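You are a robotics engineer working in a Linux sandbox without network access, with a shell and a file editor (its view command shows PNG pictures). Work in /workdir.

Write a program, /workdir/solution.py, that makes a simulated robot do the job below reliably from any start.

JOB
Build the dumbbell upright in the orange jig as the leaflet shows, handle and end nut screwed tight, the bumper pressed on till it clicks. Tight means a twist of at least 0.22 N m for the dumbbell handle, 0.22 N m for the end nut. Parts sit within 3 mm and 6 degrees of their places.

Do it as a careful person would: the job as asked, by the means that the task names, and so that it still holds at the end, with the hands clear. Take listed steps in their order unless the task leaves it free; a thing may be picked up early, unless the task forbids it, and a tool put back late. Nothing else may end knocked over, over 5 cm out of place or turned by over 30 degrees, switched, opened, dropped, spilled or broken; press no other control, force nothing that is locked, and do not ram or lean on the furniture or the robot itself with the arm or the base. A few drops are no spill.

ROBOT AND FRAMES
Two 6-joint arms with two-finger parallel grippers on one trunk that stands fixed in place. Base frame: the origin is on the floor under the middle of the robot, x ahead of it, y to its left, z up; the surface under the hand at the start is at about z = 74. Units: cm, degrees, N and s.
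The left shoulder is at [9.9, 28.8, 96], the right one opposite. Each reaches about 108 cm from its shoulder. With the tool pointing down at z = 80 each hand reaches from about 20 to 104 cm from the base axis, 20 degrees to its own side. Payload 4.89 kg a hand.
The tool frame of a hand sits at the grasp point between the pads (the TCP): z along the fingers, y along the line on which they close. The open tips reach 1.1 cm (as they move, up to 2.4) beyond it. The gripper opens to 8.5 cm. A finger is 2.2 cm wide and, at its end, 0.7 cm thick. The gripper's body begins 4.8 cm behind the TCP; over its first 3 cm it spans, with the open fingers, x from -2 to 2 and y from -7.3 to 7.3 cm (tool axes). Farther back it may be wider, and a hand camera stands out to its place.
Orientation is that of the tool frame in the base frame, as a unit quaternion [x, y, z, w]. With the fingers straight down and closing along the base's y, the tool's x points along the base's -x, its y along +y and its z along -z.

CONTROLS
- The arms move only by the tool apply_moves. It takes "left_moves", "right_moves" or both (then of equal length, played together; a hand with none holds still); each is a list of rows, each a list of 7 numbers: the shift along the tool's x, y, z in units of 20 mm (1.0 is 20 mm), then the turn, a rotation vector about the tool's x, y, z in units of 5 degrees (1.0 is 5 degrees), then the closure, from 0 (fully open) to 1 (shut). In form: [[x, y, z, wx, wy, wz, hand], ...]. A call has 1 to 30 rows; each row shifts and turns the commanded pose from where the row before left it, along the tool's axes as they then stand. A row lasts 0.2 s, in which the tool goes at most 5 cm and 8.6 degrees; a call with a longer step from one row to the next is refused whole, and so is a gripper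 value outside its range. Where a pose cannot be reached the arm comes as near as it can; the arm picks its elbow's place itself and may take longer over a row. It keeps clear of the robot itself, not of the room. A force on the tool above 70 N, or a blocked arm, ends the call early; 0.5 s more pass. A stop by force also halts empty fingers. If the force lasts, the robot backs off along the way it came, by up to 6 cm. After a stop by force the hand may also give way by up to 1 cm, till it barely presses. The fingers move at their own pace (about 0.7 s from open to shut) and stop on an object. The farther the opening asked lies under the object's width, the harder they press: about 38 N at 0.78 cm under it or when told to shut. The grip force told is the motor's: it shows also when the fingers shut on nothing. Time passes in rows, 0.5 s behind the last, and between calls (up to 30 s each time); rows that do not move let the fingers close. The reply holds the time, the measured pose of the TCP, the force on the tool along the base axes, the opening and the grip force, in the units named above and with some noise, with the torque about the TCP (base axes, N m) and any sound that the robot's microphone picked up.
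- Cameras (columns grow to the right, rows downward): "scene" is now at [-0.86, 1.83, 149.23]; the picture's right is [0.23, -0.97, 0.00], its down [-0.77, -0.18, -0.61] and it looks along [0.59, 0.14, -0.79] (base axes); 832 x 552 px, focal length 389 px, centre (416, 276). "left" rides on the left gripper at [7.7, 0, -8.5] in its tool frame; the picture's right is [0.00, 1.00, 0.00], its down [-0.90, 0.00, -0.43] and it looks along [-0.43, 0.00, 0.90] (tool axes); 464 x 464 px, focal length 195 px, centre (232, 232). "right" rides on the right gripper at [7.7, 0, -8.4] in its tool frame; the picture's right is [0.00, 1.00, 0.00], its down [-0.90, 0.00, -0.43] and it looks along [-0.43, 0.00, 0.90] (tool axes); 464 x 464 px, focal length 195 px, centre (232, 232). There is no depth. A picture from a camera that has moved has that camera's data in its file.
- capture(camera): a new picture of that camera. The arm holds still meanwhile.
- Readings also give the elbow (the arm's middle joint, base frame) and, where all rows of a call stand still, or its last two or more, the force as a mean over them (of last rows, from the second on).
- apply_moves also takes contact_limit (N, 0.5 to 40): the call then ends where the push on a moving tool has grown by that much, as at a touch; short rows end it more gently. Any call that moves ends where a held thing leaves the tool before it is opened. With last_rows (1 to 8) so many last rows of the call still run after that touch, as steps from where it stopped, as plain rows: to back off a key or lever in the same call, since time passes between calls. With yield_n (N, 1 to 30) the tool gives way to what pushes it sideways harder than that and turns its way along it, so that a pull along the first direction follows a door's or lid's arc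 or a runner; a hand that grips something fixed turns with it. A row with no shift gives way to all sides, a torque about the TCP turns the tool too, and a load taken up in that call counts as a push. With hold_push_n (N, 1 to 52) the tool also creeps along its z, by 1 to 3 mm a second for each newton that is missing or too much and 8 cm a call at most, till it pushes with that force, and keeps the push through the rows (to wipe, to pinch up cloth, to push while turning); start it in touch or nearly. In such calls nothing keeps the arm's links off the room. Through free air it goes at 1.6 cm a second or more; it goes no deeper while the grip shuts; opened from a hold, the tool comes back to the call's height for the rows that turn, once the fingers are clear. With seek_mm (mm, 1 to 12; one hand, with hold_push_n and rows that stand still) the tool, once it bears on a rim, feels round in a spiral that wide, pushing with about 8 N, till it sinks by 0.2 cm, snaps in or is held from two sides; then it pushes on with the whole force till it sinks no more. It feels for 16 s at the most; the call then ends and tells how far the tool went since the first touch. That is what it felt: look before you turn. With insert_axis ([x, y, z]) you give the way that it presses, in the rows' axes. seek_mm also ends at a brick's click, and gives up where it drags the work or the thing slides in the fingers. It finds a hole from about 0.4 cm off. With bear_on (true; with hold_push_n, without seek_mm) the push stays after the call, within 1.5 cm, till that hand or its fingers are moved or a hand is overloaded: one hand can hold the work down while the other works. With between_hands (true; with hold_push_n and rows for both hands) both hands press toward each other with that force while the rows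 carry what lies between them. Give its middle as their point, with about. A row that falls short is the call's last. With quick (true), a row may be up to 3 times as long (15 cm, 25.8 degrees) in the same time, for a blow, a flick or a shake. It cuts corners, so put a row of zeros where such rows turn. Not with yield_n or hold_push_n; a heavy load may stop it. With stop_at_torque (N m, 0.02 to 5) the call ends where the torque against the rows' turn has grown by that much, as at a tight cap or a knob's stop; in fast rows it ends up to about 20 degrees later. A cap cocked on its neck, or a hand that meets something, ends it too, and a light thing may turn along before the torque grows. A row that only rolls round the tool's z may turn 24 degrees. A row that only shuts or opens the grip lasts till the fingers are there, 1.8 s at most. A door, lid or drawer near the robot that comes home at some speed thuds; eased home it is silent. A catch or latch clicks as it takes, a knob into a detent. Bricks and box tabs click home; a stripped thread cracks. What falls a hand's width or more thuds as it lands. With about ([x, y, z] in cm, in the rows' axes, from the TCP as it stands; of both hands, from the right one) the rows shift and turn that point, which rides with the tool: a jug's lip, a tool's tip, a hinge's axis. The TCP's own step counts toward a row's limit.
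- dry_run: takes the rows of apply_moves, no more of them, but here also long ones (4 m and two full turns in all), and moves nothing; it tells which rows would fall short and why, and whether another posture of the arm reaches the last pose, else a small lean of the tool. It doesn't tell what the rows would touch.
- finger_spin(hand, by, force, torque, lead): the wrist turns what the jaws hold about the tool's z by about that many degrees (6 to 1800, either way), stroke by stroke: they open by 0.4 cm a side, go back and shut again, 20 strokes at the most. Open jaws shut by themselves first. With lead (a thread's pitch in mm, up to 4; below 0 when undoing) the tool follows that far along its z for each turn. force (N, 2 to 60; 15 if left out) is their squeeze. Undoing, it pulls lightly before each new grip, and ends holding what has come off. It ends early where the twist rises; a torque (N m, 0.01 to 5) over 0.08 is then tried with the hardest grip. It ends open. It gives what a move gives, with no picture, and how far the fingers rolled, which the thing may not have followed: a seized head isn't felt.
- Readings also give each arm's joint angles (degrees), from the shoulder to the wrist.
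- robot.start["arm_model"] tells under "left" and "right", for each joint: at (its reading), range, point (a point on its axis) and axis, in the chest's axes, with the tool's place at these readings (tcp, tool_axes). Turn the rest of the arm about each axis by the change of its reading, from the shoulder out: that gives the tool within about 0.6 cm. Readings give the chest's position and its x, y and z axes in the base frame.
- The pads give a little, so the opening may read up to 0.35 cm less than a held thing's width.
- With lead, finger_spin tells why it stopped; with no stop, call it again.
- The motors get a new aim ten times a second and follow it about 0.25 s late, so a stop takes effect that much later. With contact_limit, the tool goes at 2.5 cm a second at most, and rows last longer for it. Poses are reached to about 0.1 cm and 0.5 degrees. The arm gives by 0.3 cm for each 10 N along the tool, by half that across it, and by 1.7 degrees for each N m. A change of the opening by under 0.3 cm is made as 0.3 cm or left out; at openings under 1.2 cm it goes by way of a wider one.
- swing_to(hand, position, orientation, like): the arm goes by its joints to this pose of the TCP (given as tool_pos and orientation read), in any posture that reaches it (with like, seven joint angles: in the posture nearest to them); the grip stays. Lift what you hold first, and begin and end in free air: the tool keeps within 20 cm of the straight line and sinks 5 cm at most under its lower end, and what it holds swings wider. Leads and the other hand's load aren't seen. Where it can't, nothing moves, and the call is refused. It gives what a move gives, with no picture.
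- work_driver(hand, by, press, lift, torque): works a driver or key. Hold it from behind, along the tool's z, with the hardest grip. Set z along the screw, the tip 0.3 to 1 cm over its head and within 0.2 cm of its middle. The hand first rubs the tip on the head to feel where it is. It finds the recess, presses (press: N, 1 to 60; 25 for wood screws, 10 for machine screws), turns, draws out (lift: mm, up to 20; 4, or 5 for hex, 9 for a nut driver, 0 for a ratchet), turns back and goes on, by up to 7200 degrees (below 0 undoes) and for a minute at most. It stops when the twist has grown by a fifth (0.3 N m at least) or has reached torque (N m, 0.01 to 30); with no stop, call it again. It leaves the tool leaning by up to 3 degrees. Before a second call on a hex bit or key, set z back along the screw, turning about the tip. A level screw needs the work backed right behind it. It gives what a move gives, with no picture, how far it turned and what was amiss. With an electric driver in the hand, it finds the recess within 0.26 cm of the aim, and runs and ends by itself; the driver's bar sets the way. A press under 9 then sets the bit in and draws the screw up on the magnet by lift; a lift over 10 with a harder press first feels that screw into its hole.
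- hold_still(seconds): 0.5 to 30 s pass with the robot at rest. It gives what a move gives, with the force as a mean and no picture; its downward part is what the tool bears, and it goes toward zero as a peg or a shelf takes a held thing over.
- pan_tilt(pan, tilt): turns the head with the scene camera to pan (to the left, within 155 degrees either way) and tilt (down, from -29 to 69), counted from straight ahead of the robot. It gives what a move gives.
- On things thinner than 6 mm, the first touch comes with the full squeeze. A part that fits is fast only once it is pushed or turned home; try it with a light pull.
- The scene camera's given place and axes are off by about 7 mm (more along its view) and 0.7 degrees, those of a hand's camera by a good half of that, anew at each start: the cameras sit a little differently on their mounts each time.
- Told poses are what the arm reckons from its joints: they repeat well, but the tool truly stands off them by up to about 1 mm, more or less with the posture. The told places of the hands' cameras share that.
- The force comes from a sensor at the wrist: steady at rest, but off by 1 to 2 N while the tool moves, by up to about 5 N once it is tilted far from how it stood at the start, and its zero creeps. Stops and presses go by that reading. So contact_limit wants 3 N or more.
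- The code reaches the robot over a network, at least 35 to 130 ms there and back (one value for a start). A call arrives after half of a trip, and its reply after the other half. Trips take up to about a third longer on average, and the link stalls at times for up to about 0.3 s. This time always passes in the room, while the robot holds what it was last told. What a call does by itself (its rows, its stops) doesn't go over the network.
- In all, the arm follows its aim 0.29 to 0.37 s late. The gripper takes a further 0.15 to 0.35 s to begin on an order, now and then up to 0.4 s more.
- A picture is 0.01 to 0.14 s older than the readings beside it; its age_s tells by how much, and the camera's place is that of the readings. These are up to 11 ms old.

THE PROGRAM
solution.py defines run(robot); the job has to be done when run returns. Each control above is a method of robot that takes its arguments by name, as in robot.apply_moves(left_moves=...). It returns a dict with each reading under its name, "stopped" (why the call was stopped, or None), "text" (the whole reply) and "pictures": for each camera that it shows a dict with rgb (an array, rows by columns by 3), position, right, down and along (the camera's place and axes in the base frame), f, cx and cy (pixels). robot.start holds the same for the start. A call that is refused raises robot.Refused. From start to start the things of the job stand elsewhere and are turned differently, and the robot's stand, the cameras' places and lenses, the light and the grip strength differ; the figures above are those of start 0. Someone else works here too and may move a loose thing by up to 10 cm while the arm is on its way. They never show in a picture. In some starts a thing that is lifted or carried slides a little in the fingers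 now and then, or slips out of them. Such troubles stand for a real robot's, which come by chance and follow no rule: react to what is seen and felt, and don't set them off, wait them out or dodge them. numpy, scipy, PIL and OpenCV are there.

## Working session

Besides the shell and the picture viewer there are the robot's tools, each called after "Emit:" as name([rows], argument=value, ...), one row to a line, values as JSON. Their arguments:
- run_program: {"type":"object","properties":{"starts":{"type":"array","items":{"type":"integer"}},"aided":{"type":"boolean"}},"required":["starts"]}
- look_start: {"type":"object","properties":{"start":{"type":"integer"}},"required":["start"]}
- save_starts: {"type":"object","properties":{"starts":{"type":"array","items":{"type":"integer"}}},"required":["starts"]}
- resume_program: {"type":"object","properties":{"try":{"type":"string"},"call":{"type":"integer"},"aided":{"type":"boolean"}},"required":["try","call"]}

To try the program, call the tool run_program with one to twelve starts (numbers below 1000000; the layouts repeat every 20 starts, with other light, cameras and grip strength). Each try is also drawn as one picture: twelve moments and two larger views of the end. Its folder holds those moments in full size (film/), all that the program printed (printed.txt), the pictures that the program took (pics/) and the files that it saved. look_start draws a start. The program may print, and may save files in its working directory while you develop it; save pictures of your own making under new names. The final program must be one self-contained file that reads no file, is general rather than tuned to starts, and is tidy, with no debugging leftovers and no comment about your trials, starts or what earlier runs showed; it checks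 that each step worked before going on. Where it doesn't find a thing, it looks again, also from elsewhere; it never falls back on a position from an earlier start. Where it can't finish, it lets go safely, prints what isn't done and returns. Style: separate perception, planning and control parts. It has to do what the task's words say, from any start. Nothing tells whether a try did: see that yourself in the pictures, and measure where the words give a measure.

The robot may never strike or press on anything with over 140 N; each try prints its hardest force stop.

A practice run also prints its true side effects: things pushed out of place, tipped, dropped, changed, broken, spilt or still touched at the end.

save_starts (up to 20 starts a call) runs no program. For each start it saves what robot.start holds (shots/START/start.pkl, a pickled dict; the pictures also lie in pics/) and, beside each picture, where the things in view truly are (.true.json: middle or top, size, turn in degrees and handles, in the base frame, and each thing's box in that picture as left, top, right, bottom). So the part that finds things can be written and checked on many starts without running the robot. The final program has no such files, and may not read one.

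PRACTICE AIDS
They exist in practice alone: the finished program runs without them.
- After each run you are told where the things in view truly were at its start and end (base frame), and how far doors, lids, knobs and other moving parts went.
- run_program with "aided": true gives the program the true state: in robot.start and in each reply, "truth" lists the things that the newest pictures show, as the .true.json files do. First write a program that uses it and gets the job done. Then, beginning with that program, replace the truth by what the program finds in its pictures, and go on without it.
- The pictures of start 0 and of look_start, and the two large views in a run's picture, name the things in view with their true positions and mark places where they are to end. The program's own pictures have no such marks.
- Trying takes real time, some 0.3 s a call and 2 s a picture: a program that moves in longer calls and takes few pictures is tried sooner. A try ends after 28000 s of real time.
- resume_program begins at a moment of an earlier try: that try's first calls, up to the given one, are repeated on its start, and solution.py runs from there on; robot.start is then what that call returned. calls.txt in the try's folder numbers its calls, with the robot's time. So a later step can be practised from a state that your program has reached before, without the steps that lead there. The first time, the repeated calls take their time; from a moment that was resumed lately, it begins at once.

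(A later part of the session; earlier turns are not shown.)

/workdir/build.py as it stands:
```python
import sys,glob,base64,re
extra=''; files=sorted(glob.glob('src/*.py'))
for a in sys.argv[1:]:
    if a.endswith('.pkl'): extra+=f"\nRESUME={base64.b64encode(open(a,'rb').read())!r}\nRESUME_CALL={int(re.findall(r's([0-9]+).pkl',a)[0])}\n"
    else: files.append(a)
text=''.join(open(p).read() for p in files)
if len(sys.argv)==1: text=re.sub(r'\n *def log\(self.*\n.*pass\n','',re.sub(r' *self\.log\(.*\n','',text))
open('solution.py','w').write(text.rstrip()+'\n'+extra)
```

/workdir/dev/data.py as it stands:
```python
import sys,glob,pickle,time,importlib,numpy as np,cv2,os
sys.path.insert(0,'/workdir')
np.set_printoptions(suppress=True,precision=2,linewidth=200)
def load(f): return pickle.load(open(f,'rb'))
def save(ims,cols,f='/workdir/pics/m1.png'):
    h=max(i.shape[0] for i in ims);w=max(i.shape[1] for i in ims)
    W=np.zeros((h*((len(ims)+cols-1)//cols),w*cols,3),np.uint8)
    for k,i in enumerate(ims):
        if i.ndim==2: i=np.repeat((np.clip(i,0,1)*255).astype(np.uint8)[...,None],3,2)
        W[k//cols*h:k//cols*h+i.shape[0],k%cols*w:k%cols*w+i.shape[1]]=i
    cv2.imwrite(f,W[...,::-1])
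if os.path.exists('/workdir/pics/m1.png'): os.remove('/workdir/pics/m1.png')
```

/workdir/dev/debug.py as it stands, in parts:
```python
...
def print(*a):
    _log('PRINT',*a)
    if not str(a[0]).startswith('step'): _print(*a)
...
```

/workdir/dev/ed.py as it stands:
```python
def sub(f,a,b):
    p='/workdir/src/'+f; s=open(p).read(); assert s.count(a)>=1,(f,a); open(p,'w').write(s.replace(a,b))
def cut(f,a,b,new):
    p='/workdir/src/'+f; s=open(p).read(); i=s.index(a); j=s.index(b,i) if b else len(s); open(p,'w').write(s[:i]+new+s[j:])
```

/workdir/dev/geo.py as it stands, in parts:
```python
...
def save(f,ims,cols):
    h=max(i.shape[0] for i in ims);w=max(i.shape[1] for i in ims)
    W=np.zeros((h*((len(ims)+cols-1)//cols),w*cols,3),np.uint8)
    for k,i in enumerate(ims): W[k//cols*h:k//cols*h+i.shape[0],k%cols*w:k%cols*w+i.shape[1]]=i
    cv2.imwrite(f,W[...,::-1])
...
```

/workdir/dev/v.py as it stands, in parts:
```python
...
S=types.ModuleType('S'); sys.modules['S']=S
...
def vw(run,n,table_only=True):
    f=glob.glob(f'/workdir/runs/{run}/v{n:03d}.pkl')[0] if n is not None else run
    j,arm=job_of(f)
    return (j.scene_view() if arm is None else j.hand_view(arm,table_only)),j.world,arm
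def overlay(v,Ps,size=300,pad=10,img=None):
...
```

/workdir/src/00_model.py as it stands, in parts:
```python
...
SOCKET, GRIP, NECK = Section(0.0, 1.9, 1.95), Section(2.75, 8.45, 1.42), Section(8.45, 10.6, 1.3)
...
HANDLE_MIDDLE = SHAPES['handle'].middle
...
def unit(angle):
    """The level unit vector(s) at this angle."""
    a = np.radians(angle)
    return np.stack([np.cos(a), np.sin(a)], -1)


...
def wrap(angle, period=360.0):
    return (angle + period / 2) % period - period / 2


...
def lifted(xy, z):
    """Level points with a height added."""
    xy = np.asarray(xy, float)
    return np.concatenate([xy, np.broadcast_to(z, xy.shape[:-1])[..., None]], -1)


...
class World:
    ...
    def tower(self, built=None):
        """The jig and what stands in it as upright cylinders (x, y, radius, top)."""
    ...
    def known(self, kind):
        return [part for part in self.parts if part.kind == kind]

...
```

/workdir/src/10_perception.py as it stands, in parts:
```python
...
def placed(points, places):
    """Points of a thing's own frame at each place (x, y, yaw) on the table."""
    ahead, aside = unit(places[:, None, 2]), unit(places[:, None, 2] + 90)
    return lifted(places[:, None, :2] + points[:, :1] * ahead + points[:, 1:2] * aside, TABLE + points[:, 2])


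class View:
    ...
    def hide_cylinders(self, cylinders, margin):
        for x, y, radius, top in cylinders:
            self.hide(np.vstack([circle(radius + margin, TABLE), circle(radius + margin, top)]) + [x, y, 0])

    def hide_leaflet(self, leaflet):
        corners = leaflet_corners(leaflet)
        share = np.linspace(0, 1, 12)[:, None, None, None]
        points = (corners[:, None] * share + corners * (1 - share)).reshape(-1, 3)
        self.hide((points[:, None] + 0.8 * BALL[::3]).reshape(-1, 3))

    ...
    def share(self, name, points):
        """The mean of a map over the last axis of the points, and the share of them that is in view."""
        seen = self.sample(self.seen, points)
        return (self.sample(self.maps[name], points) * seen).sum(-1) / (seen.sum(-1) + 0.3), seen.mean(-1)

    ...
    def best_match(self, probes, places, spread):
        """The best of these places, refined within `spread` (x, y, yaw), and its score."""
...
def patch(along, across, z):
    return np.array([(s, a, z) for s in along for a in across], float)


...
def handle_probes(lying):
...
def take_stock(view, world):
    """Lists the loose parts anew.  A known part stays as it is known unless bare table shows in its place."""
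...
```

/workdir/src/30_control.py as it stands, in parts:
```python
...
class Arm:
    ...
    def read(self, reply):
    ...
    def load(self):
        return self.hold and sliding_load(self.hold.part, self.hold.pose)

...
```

```bash
cd /workdir && cat src/10_perception.py
```

```text
# ======================================================================================
# Perception
# ======================================================================================

# hue (angle in the plane of red-blue and magenta-green), its tolerance, and the least saturation
COLOURS = {'green': (-94, 25, 0.2), 'yellow': (-34, 20, 0.2), 'orange': (8, 20, 0.22),
           'red': (41, 12, 0.2), 'blue': (175, 35, 0.15)}
TABLE_GREEN = 0.13      # how much greener the table top is than grey
PLAIN_KINDS = ('head', 'nut', 'bumper')
BALL = np.array([p for p in np.mgrid[-1:2, -1:2, -1:2].reshape(3, -1).T if p.any()], float)
BALL /= length(BALL)[:, None]


def ramp(value, low, high):
    return np.clip((value - low) / (high - low), 0, 1).astype(np.float32)


def circle(radius, z, count=16):
    return lifted(radius * unit(np.arange(count) * 360 / count), z)


def placed(points, places):
    """Points of a thing's own frame at each place (x, y, yaw) on the table."""
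    ahead, aside = unit(places[:, None, 2]), unit(places[:, None, 2] + 90)
    return lifted(places[:, None, :2] + points[:, :1] * ahead + points[:, 1:2] * aside, TABLE + points[:, 2])


class View:
    """A picture with its camera, and maps of how well each pixel fits each material."""

    def __init__(self, picture, mount, offset):
        self.rgb = np.asarray(picture['rgb'], np.float32)
        u, _, v = np.linalg.svd(np.array([picture['right'], picture['down'], picture['along']], float))
        self.told_axes, self.told_position = u @ v, np.array(picture['position'], float) + offset
        self.focal, self.centre = picture['f'], np.array([picture['cx'], picture['cy']]) - 0.5
        self.seen = np.ones(self.rgb.shape[:2], np.float32)
        self.maps = {}
        self.correct(mount)

    def correct(self, mount):
        """Applies a shift and a turn of the camera in its own axes."""
        self.position = self.told_position + mount[:3] @ self.told_axes
        self.axes = Rotation.from_rotvec(mount[3:], degrees=True).as_matrix() @ self.told_axes

    def project(self, points):
        local = (points - self.position) @ self.axes.T
        return np.clip(local[..., :2] / np.maximum(local[..., 2:], 1e-3), -40, 40) * self.focal + self.centre

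    def sample(self, image, points):
        pixels = self.project(points).astype(np.float32).reshape(-1, 2)
        padded = np.pad(pixels, ((0, -len(pixels) % 1024), (0, 0))).reshape(-1, 1024, 2)
        return cv2.remap(image, padded, None, cv2.INTER_LINEAR).ravel()[:len(pixels)].reshape(points.shape[:-1])

    def hide(self, points):
        """Leaves out the pixels that a convex thing with these points covers."""
        points = points[(points - self.position) @ self.axes[2] > 1.0]
        if len(points) > 2:
            cv2.fillConvexPoly(self.seen, cv2.convexHull(self.project(points).round().astype(np.int32)), 0.0)

    def hide_spheres(self, centres, radii):
        for centre, radius in zip(centres, radii):
            if length(centre - self.position) > radius + 1:
                self.hide(centre + radius * BALL)

    def hide_cylinders(self, cylinders, margin):
        for x, y, radius, top in cylinders:
            self.hide(np.vstack([circle(radius + margin, TABLE), circle(radius + margin, top)]) + [x, y, 0])

    def hide_leaflet(self, leaflet):
        corners = leaflet_corners(leaflet)
        share = np.linspace(0, 1, 12)[:, None, None, None]
        points = (corners[:, None] * share + corners * (1 - share)).reshape(-1, 3)
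        self.hide((points[:, None] + 0.8 * BALL[::3]).reshape(-1, 3))

    def read_colours(self, table_points):
        """Makes the maps, with the colours taken against those of the table at these points."""
        log = np.log(cv2.GaussianBlur(self.rgb, (0, 0), 0.7) + 8)
        magenta = (log[..., 0] + log[..., 2]) / 2 - log[..., 1]
        warmth, light = (log[..., 0] - log[..., 2]) / 2, log.mean(2)
        points = table_points[self.sample(self.seen, table_points) > 0.99]
        if len(points) < 30:
            raise Trouble('the table is not in view')
        greenest = self.sample(magenta, points)
        points = points[np.abs(greenest - np.percentile(greenest, 30)) < 0.04]
        table_magenta, table_warmth = np.median(self.sample(magenta, points)), np.median(self.sample(warmth, points))
        magenta, warmth = magenta - table_magenta, warmth - table_warmth
        balanced = self.rgb * np.exp([0.025 - table_warmth, table_magenta + TABLE_GREEN, table_warmth - 0.025])
        chroma = (balanced @ [[0.5, 0.5], [-1, 0], [0.5, -0.5]]).astype(np.float32)
        top = ((np.abs(magenta) < 0.045) & (np.abs(warmth) < 0.14)).astype(np.float32)
        weight = cv2.blur(top * self.seen, (41, 41)) + 1e-3
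        light -= (cv2.blur(top * self.seen * light, (41, 41)) + 1e-3 * np.median(self.sample(light, points))) / weight
        hue = np.degrees(np.arctan2(magenta - TABLE_GREEN, warmth + 0.025))
        saturation = np.hypot(magenta - TABLE_GREEN, warmth + 0.025)
        for name, (angle, tolerance, least) in COLOURS.items():
            self.maps[name] = (ramp(np.abs(wrap(hue - angle)), tolerance + 4, tolerance - 4)
                               * ramp(saturation, least - 0.04, least + 0.06))
        plain = ramp(magenta, 0.025, 0.095) * ramp(saturation, 0.27, 0.19)
        self.maps.update(table=top, plain=plain, light=light, magenta=magenta, chroma=chroma,
                         dark=ramp(light, -0.4, -0.8) * ramp(saturation, 0.4, 0.3))

    def share(self, name, points):
        """The mean of a map over the last axis of the points, and the share of them that is in view."""
        seen = self.sample(self.seen, points)
        return (self.sample(self.maps[name], points) * seen).sum(-1) / (seen.sum(-1) + 0.3), seen.mean(-1)

    def match(self, probes, places):
        """How well a thing, told by probes (map, points, weight), fits at each place; 0 where it is hidden."""
        shares = [self.share(name, placed(points, places)) for name, points, _ in probes]
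        score = sum(weight * mean for (_, _, weight), (mean, _) in zip(probes, shares))
        return np.where(shares[0][1] > 0.7, score, 0.0)

    def best_match(self, probes, places, spread):
        """The best of these places, refined within `spread` (x, y, yaw), and its score."""
        best = places[np.argmax(self.match(probes, places))]
        offsets = np.mgrid[-2:3, -2:3, -2:3].reshape(3, -1).T / 2
        for scale in (1.0, 0.4):
            near = best + np.unique(offsets * spread * scale, axis=0)
            score = self.match(probes, near)
            best = near[score >= score.max() - 0.01].mean(0)
        return best, float(score.max())

    def bearings(self, xy):
        """Places that face away from the camera."""
        return np.column_stack([xy, bearing(xy - self.position[:2])])


# ---- finding things ----

def patch(along, across, z):
    return np.array([(s, a, z) for s in along for a in across], float)


def round_probes(name, radius, hole, z):
    inside = np.vstack([circle(radius - 0.35, z), circle((radius + hole) / 2 - 0.1, z)])
    return [(name, inside, 1.0), (name, circle(radius + 0.7, z, 24), -0.7)]


def handle_probes(lying):
    grip, stud = np.linspace(3.2, 8.0, 7), np.linspace(12.6, 16.8, 6)
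    steel = (0.4, 1.2, 2.1, 9.0, 9.8, 10.6, 11.2)
    probes = [('dark', patch(grip, (-0.9, 0, 0.9), 0), 0.45), ('plain', patch(steel, (-0.6, 0.6), 0), 0.35),
              ('plain', patch(stud, (0,), 0), 0.3), ('dark', patch(steel[1:-2], (-0.5, 0.5), 0), -0.2),
              ('plain', np.vstack([patch(grip, (-2.3, 2.3), 0), patch(stud, (-1.4, 1.4), 0)]), -0.5)]
    if lying:
        probes.append(('plain', patch((-1.6, -2.6), (-0.5, 0.5), 0), -0.15))
        return [(name, points + [-HANDLE_MIDDLE, 0, SOCKET.radius], weight) for name, points, weight in probes]
    return [(name, points[:, ::-1], weight) for name, points, weight in probes]


def part_probes(part):
    if part.kind == 'handle' and part.tilt:
        return handle_probes(True)
    if part.kind == 'handle':
        body, stud = np.linspace(0.5, COLLAR.end, 8), np.linspace(*TOP_STUD[:2], 6)
        inside = np.vstack([patch(body, (-1.0, 1.0), 0), patch(stud, (0,), 0)])[:, ::-1]
        inside = np.vstack([inside, circle(1.5, COLLAR.end, 12)])
        return [('plain', inside, 1.0), ('plain', patch(body, (-2.7, 2.7), 0)[:, ::-1], -0.7)]
    if part.kind in DISCS:
        return round_probes(part.kind, SHAPES[part.kind].radius, HUB_RADIUS, SHAPES[part.kind].middle)
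    return round_probes('plain', 1.8, 0.0, 1.0) + [('plain', circle(3.8, 1.0, 24), -0.3)]


def leaflet_probes():
    across, half = np.linspace(-19, 19, 20), LEAFLET_WIDTH / 2
    rise = np.linspace(0.02, 0.2, 5)[:, None] * [LEAFLET_LEAN, 0, LEAFLET_HEIGHT]
    paper = np.vstack([patch((0.4,), across, 0.7), rise + [0, half - 0.8, 0], rise - [0, half - 0.8, 0]])
    beside = np.vstack([rise + [0, half + 1.5, 0], rise - [0, half + 1.5, 0]])
    return [('plain', paper, 1.0), ('plain', patch((-1.0,), across, 0), -0.6), ('plain', beside, -0.3)]


def level_grid(low, high, spacing):
    return np.mgrid[low[0]:high[0]:spacing, low[1]:high[1]:spacing].reshape(2, -1).T


def table_grid(world, spacing, margin):
    """Points on the table, this far from its edges and clear of the foot of any wall."""
    grid = level_grid(world.table.min(0), world.table.max(0), spacing)
    return grid[(world.inside_table(grid) > margin) & (world.inside_walls(grid) > 6.0)]


def with_yaws(xy, yaws):
    return np.column_stack([np.repeat(xy, len(yaws), 0), np.tile(yaws, len(xy))])


def find_table(view):
    """The outline of the table top."""
    grid = level_grid((5, -110), (135, 110), 0.5)
    mask = (view.sample(view.maps['table'], lifted(grid, TABLE)) > 0.5).astype(np.uint8).reshape(260, -1)
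    mask = cv2.morphologyEx(cv2.medianBlur(mask, 5), cv2.MORPH_OPEN, np.ones((7, 7), np.uint8))
    count, labels, stats, _ = cv2.connectedComponentsWithStats(mask)
    if count < 2:
        raise Trouble('the table is not in view')
    points = grid[labels.ravel() == 1 + np.argmax(stats[1:, cv2.CC_STAT_AREA])].astype(np.float32)
    corners = cv2.boxPoints(cv2.minAreaRect(points)).astype(float)
    return corners[np.argsort(bearing(corners - corners.mean(0)))]


def find_leaflet(view, grid):
    """The leaflet's foot line (x, y, angle), or None."""
    edge = (view.sample(view.maps['plain'], lifted(grid + [1.5, 0], TABLE)) > 0.5) \
        & (view.sample(view.maps['table'], lifted(grid - [1.5, 0], TABLE)) > 0.5)
    if not edge.any():
        return None
    place, score = view.best_match(leaflet_probes(), with_yaws(grid[edge][::2], np.arange(-24, 25, 3)), (1, 2, 3))
    return place if score > 0.55 else None


def find_round(view, probes, grid, least, apart):
    """The places of round things, best first, with their scores."""
    name, inside, _ = probes[0]
    near = view.sample(cv2.dilate(view.maps[name] * view.seen, np.ones((3, 3))),
                       lifted(grid + [1.3, 0.9], TABLE + inside[0, 2])) > 0.3
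    near |= view.sample(view.maps[name], lifted(grid - [1.3, 0.9], TABLE + inside[0, 2])) > 0.3
    near |= view.sample(view.maps[name], lifted(grid, TABLE + inside[0, 2])) > 0.3
    places, found = with_yaws(grid[near], [0.0]), []
    score = view.match(probes, places) if len(places) else np.zeros(0)
    while len(places) and score.max() > least:
        place, best = view.best_match(probes, places[[np.argmax(score)]], (0.5, 0.5, 0))
        found.append((place[:2], best))
        far = length(places[:, :2] - place[:2]) > apart
        places, score = places[far], score[far]
    return found


def find_jig(view, grid):
    found = find_round(view, round_probes('orange', JIG_RADIUS, 2.0, JIG_HEIGHT), grid, 0.4, 9.0)
    return found[0][0] if found else None


def find_handle(view, grid):
    best = None
    for lying, z in ((True, SOCKET.radius), (False, HANDLE_MIDDLE)):
        xy = grid[view.share('dark', placed(circle(0.7, z, 6), with_yaws(grid, [0.0])))[0] > 0.6]
        if len(xy):
            places = with_yaws(xy, np.arange(0, 360, 6)) if lying else view.bearings(xy)
            place, score = view.best_match(handle_probes(lying), places, (0.5, 0.5, 5 * lying))
            if score > (0.55 if best is None else best.score):
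                best = Part('handle', place[:2], place[2], 90.0 * lying, score=score)
    return best


def plain_evidence(view, xy):
    """How much a grey or black blob looks like the head, the nut and the bumper."""
    place = view.bearings(xy[None])
    light = np.median(view.sample(view.maps['light'], placed(circle(0.9, 1.0), place)))
    wide = view.share('plain', placed(patch((-0.4, 0, 0.4), (-1.85, 1.85), 1.5), place))[0][0]
    steel = np.clip(light + 0.65, -0.5, 0.5) * 2 + (wide - 0.4)
    stud = np.array([(0, 0, z) for z in np.linspace(5.6, 7.4, 6)])
    ray = placed(stud, place)[0, -1] - view.position
    shown = HEAD_LENGTH * length(ray[:2]) / abs(ray[2]) > 3.2
    on, seen = view.share('plain', placed(stud, place))
    beside = view.share('plain', placed(np.vstack([stud + [0, 1.5, 0], stud - [0, 1.5, 0]]), place))[0]
    studded = float((on[0] - beside[0] - 0.25 * (1 - beside[0])) * seen[0]) if shown else 0.0
    return {'head': steel + studded, 'nut': steel - studded, 'bumper': -steel - studded}


def name_plain_parts(view, blobs, world):
    """Gives each wanted kind to the blob that looks most like it; a part known to lie there counts too."""
    evidence = [plain_evidence(view, xy) for xy, _ in blobs]
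    for known in world.parts:
        for (xy, _), marks in zip(blobs, evidence):
            if known.kind in marks and length(known.at - xy) < 2.0:
                marks[known.kind] += 0.15
    kinds = [kind for kind in PLAIN_KINDS if world.wanted(kind)]
    picks = [pick for pick in itertools.product(range(-1, len(blobs)), repeat=len(kinds))
             if all(pick.count(i) == 1 for i in pick if i >= 0)]
    best = max(picks, key=lambda pick: sum(evidence[i][kind] + 1.5 * blobs[i][1]
                                           for i, kind in zip(pick, kinds) if i >= 0))
    return [Part(kind, blobs[i][0], score=blobs[i][1]) for i, kind in zip(best, kinds) if i >= 0]


def find_parts(view, grid, world, least):
    """The wanted parts that this view shows at the points of the grid with at least this score."""
    parts = [Part(kind, xy, score=score) for kind in DISCS for xy, score in
             find_round(view, part_probes(Part(kind, None)), grid, least, 3.5)[:world.wanted(kind)]]
    seen = view.seen.copy()
    handle = find_handle(view, grid) if world.wanted('handle') else None
    if handle and handle.score > least + 0.2:
        parts.append(handle)
    for part in parts:
        view.hide_cylinders(outline(part), 0.2)
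    blobs = find_round(view, part_probes(Part('nut', None)), grid, least + 0.1, 3.0)[:5]
    parts += name_plain_parts(view, blobs, world)
    view.seen = seen
    return parts


def looks_its_kind(view, part, world):
    """False if a close view shows that a grey part is rather another of the grey ones."""
    if part.kind not in PLAIN_KINDS:
        return True
    evidence = plain_evidence(view, part.at)
    return max(evidence[kind] for kind in PLAIN_KINDS if world.wanted(kind)) < evidence[part.kind] + 0.25


def find_strays(view, world, kind):
    """Places with the material of this kind that no known part explains, the clearest first."""
    for part in world.parts:
        only_hub = part.kind in DISCS and part.kind != kind
        view.hide_cylinders([(*part.at, HUB_RADIUS, part.middle[2] + 0.6)] if only_hub else outline(part), 0.4)
    grid = table_grid(world, 0.5, 2.5)
    grid = grid[length(grid - view.position[:2]) < 1.6 * (view.position[2] - TABLE)]
    probes = [(kind if kind in DISCS else 'plain', np.vstack([circle(0.4, 1.5, 6), circle(0.9, 1.5, 10)]), 1.0)]
    return [xy for xy, _ in find_round(view, probes, grid, 0.45, 4.0) if not world.is_refuted(kind, xy)]


def take_stock(view, world):
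    """Lists the loose parts anew.  A known part stays as it is known unless bare table shows in its place."""
    view.hide_leaflet(world.leaflet)
    view.hide_cylinders(world.tower(), 0.4)
    found = [part for part in find_parts(view, table_grid(world, 0.5, 3.0), world, 0.35)
             if not world.is_refuted(part.kind, part.at)]
    parts = []
    for known in world.parts:
        same = [part for part in found if part.kind == known.kind and (known.askew or known.tilt == part.tilt)
                and length(known.at - part.at) < (2.3 if known.stands else 3.0)]
        bare, shown = view.share('table', known.middle + circle(1.0, 0.0))
        if same:
            found.remove(same[0])
        if same or bare < 0.7 or shown < 0.7 or (known.askew and not known.doubtful):
            parts.append(known)
    world.parts = parts
    for part in found:
        if len(world.known(part.kind)) < world.wanted(part.kind):
            part.doubtful = world.upset
            parts.append(part)
```

```bash
cd /workdir && cat src/11_measuring.py; cat > dev/t1.py <<'E'
from v import *
for f in sorted(glob.glob('runs/029_start36/v0*.pkl'))[18:42]:
    o=load(f); print(f[-8:],[(p['at'].round(1),round(float(p['yaw'])),round(float(p['score']),2)) for p in o['world']['parts'] if p['kind']=='handle'])
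E
dev/py dev/t1.py
```

```text
# ---- measuring things by their edges ----

# A body's state: (x, y, z of its underside, yaw, lean about x, lean about y, growth of its outline)
ON_TABLE = np.array([2.0, 2.0, 1e-3, 20.0, 1e-3, 1e-3, 0.08])
Fit = namedtuple('Fit', 'state quality')


def ring_edges(radius, z, count=48, wall=0.0):
    """Edge points (x, y, z, outward x, outward y, height of the wall below that may show)."""
    outward = unit(np.arange(count) * 360 / count)
    return np.column_stack([lifted(radius * outward, z), outward, np.full(count, wall)])


def hexagon_edges(flats, z):
    outward = np.repeat(unit(np.arange(0, 360, 60)), 8, 0)
    along = np.tile(np.linspace(-0.21, 0.21, 8), 6)[:, None] * outward[:, ::-1] * [-1, 1]
    return np.column_stack([lifted(flats * (outward / 2 + along), z), outward, np.zeros(len(outward))])


def part_edges(kind):
    if kind == 'stud':
        return ring_edges(TIP_RADIUS, HEAD_LENGTH, 32)
    if kind == 'boss':
        return ring_edges(BOSS_RADIUS, NUT_LENGTH, 48)
    shape = SHAPES[kind]
    if kind in DISCS:
        return np.vstack([ring_edges(shape.radius - 0.05, shape.height - 0.05, 64),
                          ring_edges(HUB_RADIUS, shape.height, 32)])
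    if kind == 'bumper':
        return ring_edges(shape.radius, shape.height - 0.08, wall=shape.height - 0.12)
    if kind == 'handle':
        return np.vstack([ring_edges(COLLAR.radius, COLLAR.end - 0.05), ring_edges(TIP_RADIUS + 0.03, shape.height, 24)])
    return hexagon_edges((HEX_FLATS + HEX_FACE_FLATS) / 2, shape.height - 0.05)


def body_axes(state):
    return (Rotation.from_rotvec([state[4], state[5], 0], degrees=True)
            * Rotation.from_rotvec([0, 0, state[3]], degrees=True)).as_matrix()


def edges_in_view(view, edges, state):
    """The points and tangents of a body's edges; where a wall shows, those of its foot."""
    axes, outward = body_axes(state), lifted(edges[:, 3:5], 0.0)
    points = state[:3] + (edges[:, :3] + state[6] * outward) @ axes.T
    facing = np.clip(((view.position - points) * (outward @ axes.T)).sum(1), 0, 1)
    return points - (facing * edges[:, 5])[:, None] * axes[:, 2], np.cross(UP, outward) @ axes.T


def seek_edges(view, image, points, tangents, reach):
    """For each point the strongest edge within `reach` pixels across it: place, normal and strength."""
    pixels = view.project(points)
    along = view.project(points + 0.01 * tangents) - pixels
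    along /= np.maximum(length(along), 1e-9)[:, None]
    across, steps = along[:, ::-1] * [1, -1], np.arange(-reach - 2, reach + 2.01, 0.25)
    profile = 0
    for offset in (-1.2, 0, 1.2):
        at = (pixels + offset * along)[:, None] + across[:, None] * steps[:, None]
        profile = profile + np.atleast_3d(cv2.remap(image, at.astype(np.float32), None, cv2.INTER_CUBIC)) / 3
    slope = 4 * length(gaussian_filter1d(profile, 2.8, axis=1, order=1))
    peak, rows = slope[:, 8:-8].argmax(1) + 8, np.arange(len(points))
    before, top, after = slope[rows, peak - 1], slope[rows, peak], slope[rows, peak + 1]
    shift = steps[peak] + 0.125 * np.clip((before - after) / np.minimum(before - 2 * top + after, -1e-6), -1, 1)
    usable = (view.sample(view.seen, points) > 0.99) & (top >= before) & (top >= after) & (top > 2.0)
    return pixels + across * shift[:, None], across, top * usable


def fit_edges(views, images, model, start, spread, reaches):
    """Adjusts the unknowns till model(unknowns, view) lies on the pictures' edges.  `spread` is their prior."""
    scaled, nudges = np.zeros(len(start)), np.eye(len(start)) * 1e-4
    for reach in reaches:
        found = [seek_edges(view, image, *model(start + scaled * spread, view), reach)
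                 for view, image in zip(views, images)]

        def residuals(x):
            return np.concatenate([((view.project(model(start + x * spread, view)[0]) - at) * across).sum(1)[power > 0]
                                   for view, (at, across, power) in zip(views, found)])
        misses = residuals(scaled)
        slopes = np.stack([residuals(scaled + nudge) - misses for nudge in nudges], 1) / 1e-4
        step = np.zeros(len(start))
        for tolerance in np.geomspace(reach, max(0.3, reach / 5), 6):
            weighted = slopes.T / (1 + ((misses + slopes @ step) / tolerance) ** 2)
            step = -np.linalg.solve(weighted @ slopes + 0.1 * np.eye(len(start)), weighted @ misses + 0.1 * scaled)
        scaled, misses = scaled + step, misses + slopes @ step
    state = start + scaled * spread
    in_view = sum((view.sample(view.seen, model(state, view)[0]) > 0.99).sum() for view in views)
    return Fit(state, (np.abs(misses) < 0.6).sum() / max(in_view, 20))


def measure(view, kind, start, spread, reaches=(5, 3, 2, 1.5)):
    """Fits a part's edges from a first guess at its state."""
    edges, start, image = part_edges(kind), np.array(start, float), view.rgb
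    if kind in DISCS:
        # the near rim fades into the side wall, so only the far rim and the hub are used
        toward = (view.position - start[:3]) @ body_axes(start)
        edges = edges[(edges[:, 3:5] @ toward[:2] < SHAPES[kind].radius) | (length(edges[:, :2]) < HUB_RADIUS + 0.1)]
        image = 2 * view.maps['chroma']
    if kind in HEXAGONS:
        image = 250 * view.maps['magenta']
    return fit_edges([view], [image], lambda state, view: edges_in_view(view, edges, state), start, spread, reaches)


def hexagon_yaw(view, xy):
    """The direction of a flat of the head or the nut on the table."""
    corners, flats = 2.0 * unit(np.arange(30, 390, 60)), 2.15 * unit(np.arange(0, 360, 60))
    probes = [('plain', lifted(corners, 1.65), 1.0), ('plain', lifted(flats, 1.65), -1.0)]
    return view.best_match(probes, with_yaws(xy[None], np.arange(0, 60, 5)), (0.2, 0.2, 4))[0][2]


def measure_lying_handle(view, part):
    """Fits the sides and ends of the black grip."""
    side = patch(np.linspace(GRIP.start + 0.4, GRIP.end - 0.4, 16), (-1, 1), 0)
    ends = patch(GRIP[:2], np.linspace(-0.5, 0.5, 7), 0)

    def model(state, view):
        axis, middle = lifted(unit(state[2]), 0.0), lifted(state[:2], TABLE + SOCKET.radius)
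        aside = np.cross(axis, view.position - middle)
        aside /= length(aside)
        toward, radius = np.cross(aside, axis), GRIP.radius + state[3]
        points = [(side[:, :1] - HANDLE_MIDDLE) * axis + side[:, 1:2] * radius * aside,
                  (ends[:, :1] - HANDLE_MIDDLE) * axis
                  + radius * (np.sin(ends[:, 1:2]) * aside + np.cos(ends[:, 1:2]) * toward)]
        return middle + np.vstack(points), np.vstack([np.tile(axis, (len(side), 1)), np.tile(aside, (len(ends), 1))])
    along = with_yaws(part.at + np.arange(-1.5, 1.6, 0.1)[:, None] * unit(part.yaw), [part.yaw])
    top = patch(np.linspace(*GRIP[:2], 20), (-0.6, 0, 0.6), 1.2) + [-HANDLE_MIDDLE, 0, SOCKET.radius]
    light = view.share('light', placed(top, along))[0]
    return fit_edges([view], [view.rgb], model, np.r_[along[np.argmin(light)], 0.0],
                     np.array([1.0, 1.0, 8.0, 0.1]), (5, 3, 2))


def measure_on_table(view, part):
    """Refines the place of a part that was found in this view, if its edges fit."""
    if part.tilt:
        state, part.score = measure_lying_handle(view, part)
        yaw = state[2]
    else:
        yaw = hexagon_yaw(view, part.at) if part.kind in HEXAGONS else 0.0
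        state, part.score = measure(view, part.kind, [*part.at, TABLE, yaw, 0, 0, 0], ON_TABLE)
        yaw = state[3]
    if part.score > 0.45 and part.kind == 'head':
        tip = measure(view, 'stud', [*state[:6], 0], ON_TABLE, (4, 3, 2, 1.5))
        state = tip.state if tip.quality > 0.6 else state
    if part.score > 0.45:
        part.at, part.yaw = state[:2], yaw
    return part.score > 0.45


def follow_parts(view, world):
    """Brings the known parts that this close view shows up to date.  Returns those that it measured."""
    measured, seen = [], view.seen.copy()
    for part in sorted(world.parts, key=lambda part: (part.kind in PLAIN_KINDS, part.kind == 'handle')):
        probes, here = part_probes(part), np.array([[*part.at, part.yaw]])
        if part.askew or length(part.at - view.position[:2]) > 24:
            continue
        near = part.at + level_grid((-2.4, -2.4), (2.5, 2.5), 0.4)
        places = with_yaws(near, part.yaw + np.arange(-16, 17, 4)) if part.tilt else view.bearings(near)
        place, score = view.best_match(probes, places, (0.4, 0.4, 3 * bool(part.tilt)))
        bare, shown = view.share('table', placed(probes[0][1], here))
        if score > 0.5 and view.share('table', placed(probes[0][1], place[None]))[1][0] > 0.85:
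            part.at, part.yaw = place[:2], place[2] if part.tilt else part.yaw
            if measure_on_table(view, part):
                measured.append(part)
        elif shown[0] > 0.85 and bare[0] > 0.7:
            world.parts.remove(part)
            continue
        if part.kind == 'handle':
            view.hide_cylinders(outline(part), 0.0)
    view.seen = seen
    return measured


def measure_stack(view, world, step):
    """The axis of the stack as a view from above shows it, or None if part number `step` is not its top."""
    kind = LEAFLET_ORDER[step]
    shown = {'head': 'stud', 'nut': 'boss'}.get(kind, kind)
    state, quality = measure(view, shown, [*world.jig, seat_height(step), 0, 0, 0, 0], ON_TABLE)
    top = lifted(state[:2], seat_height(step + 1))
    coloured = kind not in DISCS or view.share(kind, top + circle(1.8, 0.0))[0] > 0.5
    return state[:2] if quality > 0.45 and coloured and length(state[:2] - world.jig) < 0.6 else None


def find_tabs(views, jig, pocket_yaw):
    """The direction of the jig's two bolting tabs; they stand off two opposite flats of the pocket."""
    probes = [('orange', patch((-5.9, -5.1, 5.1, 5.9), (-0.7, 0.7), 0.4), 1.0)]
    places = with_yaws(jig[None], pocket_yaw + np.arange(0, 180, 60))
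    return places[np.argmax(sum(view.match(probes, places) for view in views)), 2]


def calibrate(views, jig):
    """From views of the empty jig: the camera's mount, the jig's state, and how well the edges fit."""
    rim, pocket = ring_edges(JIG_RADIUS, JIG_HEIGHT, 72), hexagon_edges(POCKET_FLATS, JIG_HEIGHT - 0.03)
    spots = [(view, find_jig(view, level_grid(jig - 5, jig + 5, 0.4))) for view in views]
    spots = [(view, view.project(lifted(xy, TABLE + JIG_HEIGHT))) for view, xy in spots if xy is not None]
    if len(spots) < 4:
        raise Trouble('the jig is not in view')
    views = [view for view, _ in spots]
    images = [view.rgb for view in views]

    def model_of(edges):
        def model(unknowns, view):
            view.correct(unknowns[7:])
            return edges_in_view(view, edges, unknowns[:7])
        return model

    def centres(x):
        for view in views:
            view.correct(x[2:])
        return np.concatenate([view.project(lifted(x[:2], TABLE + JIG_HEIGHT)) - spot for view, spot in spots]
                              + [3 * x[2:]])
    rough = least_squares(centres, np.r_[jig, np.zeros(6)], loss='soft_l1').x
    spread = np.array([1, 1, 0.1, 1e-3, 1e-3, 1e-3, 0.005, 0.4, 0.4, 0.5, 0.5, 0.5, 0.5])
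    state = fit_edges(views, images, model_of(rim), np.r_[rough[:2], TABLE, np.zeros(4), rough[2:]],
                      spread, (7, 4, 2)).state

    def pocket_strength(yaw):
        return sum(seek_edges(view, view.rgb, *model_of(pocket)(np.r_[state[:3], yaw, state[4:]], view), 1)[2].sum()
                   for view in views)
    state[3], spread[3] = max(np.arange(0, 60, 3), key=pocket_strength), 5.0
    fit = fit_edges(views, images, model_of(np.vstack([rim, pocket])), state, spread, (3, 2, 1.5))
    return fit.state[7:], fit.state[:7], fit.quality


v019.pkl [(array([70.5,  6.8]), 181, 0.91)]
v020.pkl [(array([70.5,  6.8]), 181, 0.91)]
v021.pkl [(array([70.3,  6.9]), 178, 0.48)]
v022.pkl [(array([70.3,  6.9]), 178, 0.48)]
v023.pkl [(array([70.1,  6.9]), 178, 0.61)]
v024.pkl [(array([70.1,  6.9]), 178, 0.61)]
v025.pkl [(array([70.1,  6.9]), 178, 0.61)]
v026.pkl [(array([70.1,  6.9]), 178, 0.61)]
v027.pkl [(array([70.1,  6.9]), 178, 0.61)]
v028.pkl [(array([70.1,  6.9]), 178, 0.61)]
v029.pkl [(array([70.1,  6.9]), 178, 0.61)]
v030.pkl [(array([70.1,  6.9]), 178, 0.61)]
v031.pkl [(array([70.1,  6.9]), 178, 0.61)]
v032.pkl [(array([70.1,  6.9]), 178, 0.61)]
v033.pkl [(array([70.1,  6.9]), 178, 0.61)]
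v034.pkl [(array([69.2,  7.2]), 177, 0.85)]
v035.pkl [(array([69.2,  7.2]), 177, 0.85)]
v036.pkl [(array([69.2,  7.2]), 177, 0.85)]
v037.pkl [(array([69.2,  7.2]), 177, 0.85)]
v038.pkl [(array([69.2,  7.2]), 177, 0.85)]
v039.pkl [(array([69.2,  7.2]), 177, 0.85)]
v040.pkl [(array([69.2,  7.2]), 177, 0.85)]
v041.pkl [(array([69.2,  7.2]), 177, 0.85)]
v042.pkl [(array([69.2,  7.2]), 177, 0.85)]
```

```bash
cd /workdir && cat > dev/t1.py <<'E'
from v import *
v,w,a=vw('029_start36',19,False)
import pickle
for f in sorted(glob.glob('runs/029_start36/v0*.pkl'))[:3]:
    o=load(f); print(f,o['P']['rgb'].shape,[(p['at'].round(1),round(float(p['yaw'])),round(float(p['score']),2)) for p in o['world']['parts'] if p['kind']=='handle'])
print(sorted(os.listdir('runs/029_start36/pics'))[:6])
v,w,a=vw('029_start36',21,False)
P=lifted([[70,7]],75.)+np.array([[-14,-14,0],[14,14,0]])
v.hide_leaflet(w.leaflet); v.hide_cylinders(w.tower(),.4)
save([overlay(v,P,500),overlay(v,P,500,img=255*v.maps['plain']*(.4+.6*v.seen)),overlay(v,P,500,img=255*v.maps['dark'])],3)
for pl in ([70.3,6.9,178],[70.8,7.4,-11],[70.8,7.2,-6]):
    print(v.best_match(handle_probes(True),np.array([pl],float),(0.5,0.5,5)),[(n,np.round(v.share(n,placed(p,np.array([pl],float))),2).ravel()) for n,p,_ in handle_probes(True)])
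E
dev/py dev/t1.py
```

```text
runs/029_start36/v001.pkl (552, 832, 3) []
runs/029_start36/v002.pkl (464, 464, 3) [(array([72.1,  6.6]), 181, 0.91)]
runs/029_start36/v003.pkl (464, 464, 3) [(array([72.1,  6.6]), 181, 0.91)]
['000_left.json', '000_left.png', '000_right.json', '000_right.png', '000_scene.json', '000_scene.png']
(array([ 70.63,   6.78, 180.67]), 0.9292697906494141) [('dark', array([0.94, 1.  ], dtype=float32)), ('plain', array([0.94, 1.  ], dtype=float32)), ('plain', array([0.43, 0.22], dtype=float32)), ('dark', array([0., 1.], dtype=float32)), ('plain', array([0.05, 0.81], dtype=float32)), ('plain', array([0.41, 1.  ], dtype=float32))]
(array([71.4,  7. , -6. ]), 0.8712961673736572) [('dark', array([0.56, 1.  ], dtype=float32)), ('plain', array([0.73, 0.99], dtype=float32)), ('plain', array([0.46, 1.  ], dtype=float32)), ('dark', array([0.35, 1.  ], dtype=float32)), ('plain', array([0.08, 1.  ], dtype=float32)), ('plain', array([0., 0.], dtype=float32))]
(array([71.32,  7.01, -5.4 ]), 0.8645862340927124) [('dark', array([0.65, 1.  ], dtype=float32)), ('plain', array([0.81, 1.  ], dtype=float32)), ('plain', array([0.82, 1.  ], dtype=float32)), ('dark', array([0.32, 1.  ], dtype=float32)), ('plain', array([0.05, 1.  ], dtype=float32)), ('plain', array([0., 0.], dtype=float32))]
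```

View /workdir/pics/m1.png

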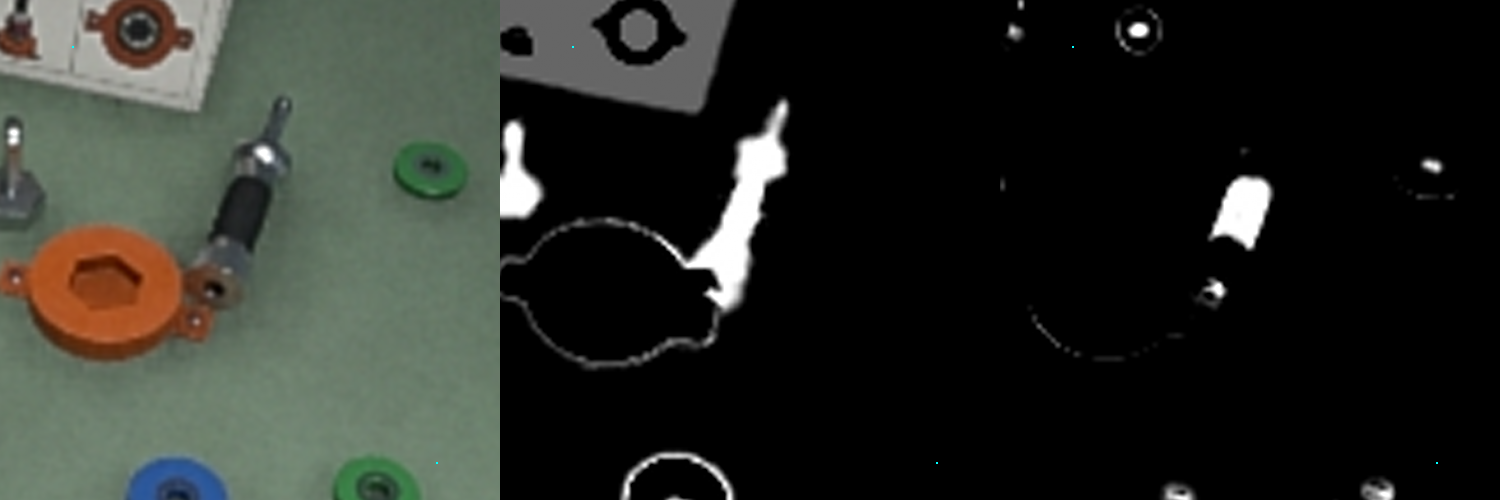

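```bash
cd /workdir && ls shots | tr '\n' ' '; ls dev; cat shots/16/pics/*scene.true.json | python -c "
import json,sys
T=json.load(sys.stdin); T=T['things'] if isinstance(T,dict) else T
print([t for t in T if 'handle' in t['name']])"; ls runs | wc -l; du -sh runs
```

```text
0 1 10 11 12 13 14 15 16 17 18 19 2 3 4 5 6 7 8 9 base.py
bias.py
cal0.pkl
cal16.pkl
collect.py
data.py
debug.py
e1.py
ed.py
exp_drop.py
exp_slip.py
falls.py
fit.py
geo.py
mont.py
mont2.py
py
sum.py
sum2.py
sum3.py
t1.py
t2.py
t3.py
t4.py
t5.py
t6.py
t7.py
t8.py
t9.py
t_cal.py
t_ex.py
t_plan.py
t_scene.py
v.py
[{'name': 'dumbbell handle', 'centre': [73.0, 7.0, 75.9], 'size': [3.9, 3.9, 17.5], 'yaw': -11.0, 'tilt': 90, 'foot_top_z': [74.0, 77.9], 'box': [437, 216, 462, 271]}]
83
4.1G	runs
```

```bash
cd /workdir && cat dev/t_scene.py; df -h /workdir | tail -1; ls runs | cut -c1-3 | uniq -c | tr '\n' ' '; grep -n "handle" runs/024_start56/log.txt | head -12 | cut -c1-200
```

```text
from data import *
os.system('cd /workdir; python build.py')
from solution import *
exec(open('/workdir/dev/collect.py').read().split('def run')[0])
def scene(P,poses):
    v=View(P,np.zeros(6),0); w=World()
    for side,(pose,op) in poses.items():
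        v.hide_spheres(*arm_cover(side,pose,op))
    v.read_colours(lifted(level_grid((40,-25),(85,35),1.),TABLE))
    w.table=find_table(v); grid=table_grid(w,.5,2.5)
    w.leaflet=find_leaflet(v,table_grid(w,1.,5.))
    if w.leaflet is not None: v.hide_leaflet(w.leaflet)
    w.jig=find_jig(v,grid)
    if w.jig is not None: v.hide_cylinders(w.tower(),.4)
    w.parts=find_parts(v,grid,w); return v,w
def report(name,w,T,leaf):
    off=np.median([min((q.at-p.at for q in w.parts if q.kind==p.kind),key=length,default=np.zeros(2)) for p in T],0)
    bad=[];E=[]
    for p in T:
        q=min((q for q in w.parts if q.kind==p.kind),key=lambda q:length(q.at-off-p.at),default=None)
        e=99 if q is None else length(q.at-off-p.at)
        if e>1.5 or (p.kind=='handle' and (abs(wrap(q.yaw-p.yaw))>20 or not q.lying)): bad.append((p.kind,round(float(e),1)))
        else: E.append(e)
    print(name,'off',off,'max',round(max(E),2),'leaf',None if leaf is None or w.leaflet is None else w.leaflet-leaf-[*off,0],'tab',(w.table.max(0)-w.table.min(0)).round(),'jig',None if w.jig is None else (w.jig-w.table.mean(0)).round(1),'sc',{k:round(min([p.score for p in w.parts if p.kind in ks],default=0),2) for k,ks in (('d',DISCS),('h',['handle']),('p',PLAIN_KINDS))},bad,'' if w.leaflet is not None else 'NOLEAF')
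if __name__=='__main__':
    import json
    for d in sorted(glob.glob('/workdir/runs/016_*')):
        o=load(d+'/scene.pkl'); t=time.time(); v,w=scene(o['P'],{s:(park_pose(s),8.5) for s in SIDES})
        n=int(d.split('start')[1])%20
        T,leaf=toparts(json.load(open(f'/workdir/shots/{n}/pics/000_scene.true.json'))['things']); report(d[-8:]+' %.1fs'%(time.time()-t),w,T,leaf)
    for n in range(20):
        o=load(f'/workdir/shots/{n}/start.pkl')
        class R: start=o
        v,w=scene(o['pictures']['scene'],{s:(Arm(R,s).pose,8.5) for s in SIDES})
        T,leaf=toparts(json.load(open(f'/workdir/shots/{n}/pics/000_scene.true.json'))['things']); report(n,w,T,leaf)
/dev/vda        252G  5.5G   76G   7% /
      1 003       1 004       1 005       1 006       1 007       1 008       1 009       1 010       1 011       1 012       1 013       4 014       2 015       6 016       4 017       4 018       4 019       6 020       2 021       8 022       1 023      12 024       1 025       1 026       1 027       8 028       8 029 77: 201.3 c123 set_right handle [70.94  7.16]
78: 201.3 c123 take handle [70.94  7.16] left [70.94  7.16 77.13 -2.85  0.  ] 5.40 2.88
84: 220.6 c134 set_right handle [66.19 -4.83]
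85: 220.6 c134 take handle [66.19 -4.83] left [66.9  -4.38 76.79 32.24 45.  ] 5.40 0.74
93: 249.6 c148 take handle [66.19 -4.83] left [66.19 -4.83 88.4  42.24  0.  ] 5.40 13.55
96: 268.3 c158 touch handle (0, 0) 0.59 1.18 [-0.2  0.2 -2.2] [-0.07  0.03  0.02]
```

```bash
cd /workdir && cat > dev/e1.py <<'E'
from ed import *
sub('10_perception.py','''def find_handle(view, grid):
    best = None
''','''def toward_stud(view, place):
    """The place (x, y, yaw) of a lying handle, turned end for end if its stud shows beyond the grip's other end."""
    stud, grip = np.linspace(12.6, 16.8, 8) - HANDLE_MIDDLE, (GRIP.start + GRIP.end) / 2 - HANDLE_MIDDLE
    ends = [place, np.r_[place[:2] + 2 * grip * unit(place[2]), place[2] + 180]]
    evidence = []
    for end in ends:
        near = end + np.outer(np.arange(-9, 10, 1.5), [0, 0, 1])
        on, seen = view.share('plain', placed(patch(stud, (0,), SOCKET.radius), near))
        beside = view.share('plain', placed(patch(stud, (-1.5, 1.5), SOCKET.radius), near))[0]
        evidence.append(((on - beside) * seen).max())
    return ends[int(evidence[1] > evidence[0] + 0.25)]


def find_handle(view, grid):
    best = None
''')
sub('10_perception.py','''            if score > (0.55 if best is None else best.score):
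''','''            if score > (0.55 if best is None else best.score):
                place = toward_stud(view, place) if lying else place
''')
sub('11_measuring.py','''            part.at, part.yaw = place[:2], place[2] if part.tilt else part.yaw
''','''            place = toward_stud(view, place) if part.tilt else np.r_[place[:2], part.yaw]
            part.at, part.yaw = place[:2], place[2]
''')
E
dev/py dev/e1.py; cat > dev/t2.py <<'E'
from v import *
import json,re
src=open('/workdir/src/10_perception.py').read()
ns=S.__dict__
fn=src[src.index('def toward_stud'):src.index('def find_handle')].replace('    return ends','    EV.append(evidence)\n    return ends'); ns['EV']=EV=[]; exec(fn,ns)
for d in sorted(glob.glob('/workdir/runs/0[12]*')):
    if not os.path.exists(d+'/v001.pkl'): continue
    n=int(d.split('start')[1])%20
    T=[t for t in json.load(open(f'/workdir/shots/{n}/pics/000_scene.true.json'))['things'] if 'handle' in t['name']]
    if not T: continue
    T=T[0]
    try:
        o=load(d+'/v002.pkl'); o1=load(d+'/v001.pkl')
        if o1['P']['rgb'].shape[1]<600: continue
        v,w,a=vw(d+'/v001.pkl',None); w.__dict__.update(o['world']); w.parts=[]; EV.clear(); take_stock(v,w)
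    except Exception as e: print(d[-12:],'err',repr(e)[:60]); continue
    h=w.known('handle'); old=[p for p in o['world']['parts'] if p['kind']=='handle']
    print(d[-11:],n,[ (round(wrap(p.yaw-T['yaw'])),round(p.score,2)) for p in h],[round(wrap(p['yaw']-T['yaw'])) for p in old],np.round(EV,2).ravel())
E
dev/py dev/t2.py
```

```text
021_start23 3 [(-9, 0.99)] [-9] [0.91 0.07]
021_start25 5 [(-1, 0.98)] [-1] [0.84 0.03]
022_start40 0 [(3, 0.94)] [3] [0.95 0.  ]
022_start41 1 [(4, 0.8)] [4] [0.02 0.  ]
022_start42 2 [(-12, 0.84)] [-12] [0.81 0.01]
022_start44 4 [(-7, 1.01)] [-7] [0.96 0.  ]
022_start46 6 [(10, 0.93)] [10] [0.92 0.  ]
022_start47 7 [(-1, 0.92)] [-1] [0.9 0. ]
022_start48 8 [(-11, 1.01)] [-11] [0.88 0.  ]
022_start49 9 [(13, 0.99)] [13] [0.9 0. ]
023_start24 4 [(-6, 0.99)] [-6] [0.92 0.  ]
024_start50 10 [(-20, 0.88)] [-20] [0.93 0.  ]
024_start51 11 [(14, 0.95)] [14] [0.94 0.  ]
024_start52 12 [(12, 0.92)] [12] [0.85 0.  ]
024_start53 13 [(20, 0.99)] [20] [0.8  0.16]
024_start54 14 [(-13, 0.99)] [-13] [0.84 0.02]
024_start55 15 [(4, 0.92)] [4] [0.66 0.  ]
024_start56 16 [(7, 1.02)] [7] [0.88 0.39]
024_start57 17 [(-4, 0.91)] [-4] [0.65 0.  ]
024_start58 18 [(8, 0.99)] [8] [0.96 0.01]
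024_start59 19 [(-2, 0.85)] [-2] [0.84 0.  ]
024_start63 3 [(-8, 1.03)] [-8] [0.93 0.01]
024_start65 5 [(-1, 0.97)] [-1] [0.79 0.  ]
028_start20 0 [(3, 0.97)] [3] [0.94 0.  ]
028_start21 1 [(1, 0.99)] [1] [0.87 0.  ]
028_start22 2 [(-12, 0.85)] [-12] [0.89 0.02]
028_start23 3 [(-9, 0.99)] [-9] [0.91 0.08]
028_start26 6 [(11, 0.92)] [11] [0.95 0.  ]
028_start27 7 [(-2, 0.92)] [-2] [0.94 0.  ]
028_start28 8 [(-12, 1.0)] [-12] [0.88 0.  ]
028_start29 9 [(13, 1.01)] [13] [0.92 0.  ]
029_start20 0 [(3, 0.97)] [3] [0.94 0.  ]
029_start22 2 [(-12, 0.85)] [-12] [0.89 0.02]
029_start23 3 [(-9, 1.0)] [-9] [0.93 0.06]
029_start27 7 [(-2, 0.92)] [-2] [0.94 0.  ]
029_start33 13 [(21, 0.97)] [21] [0.72 0.15]
029_start34 14 [(-14, 1.03)] [-14] [0.93 0.01]
029_start36 16 [(-168, 0.91)] [-168] [0.45 0.63]
029_start37 17 [(-5, 0.95)] [-5] [0.79 0.  ]
```

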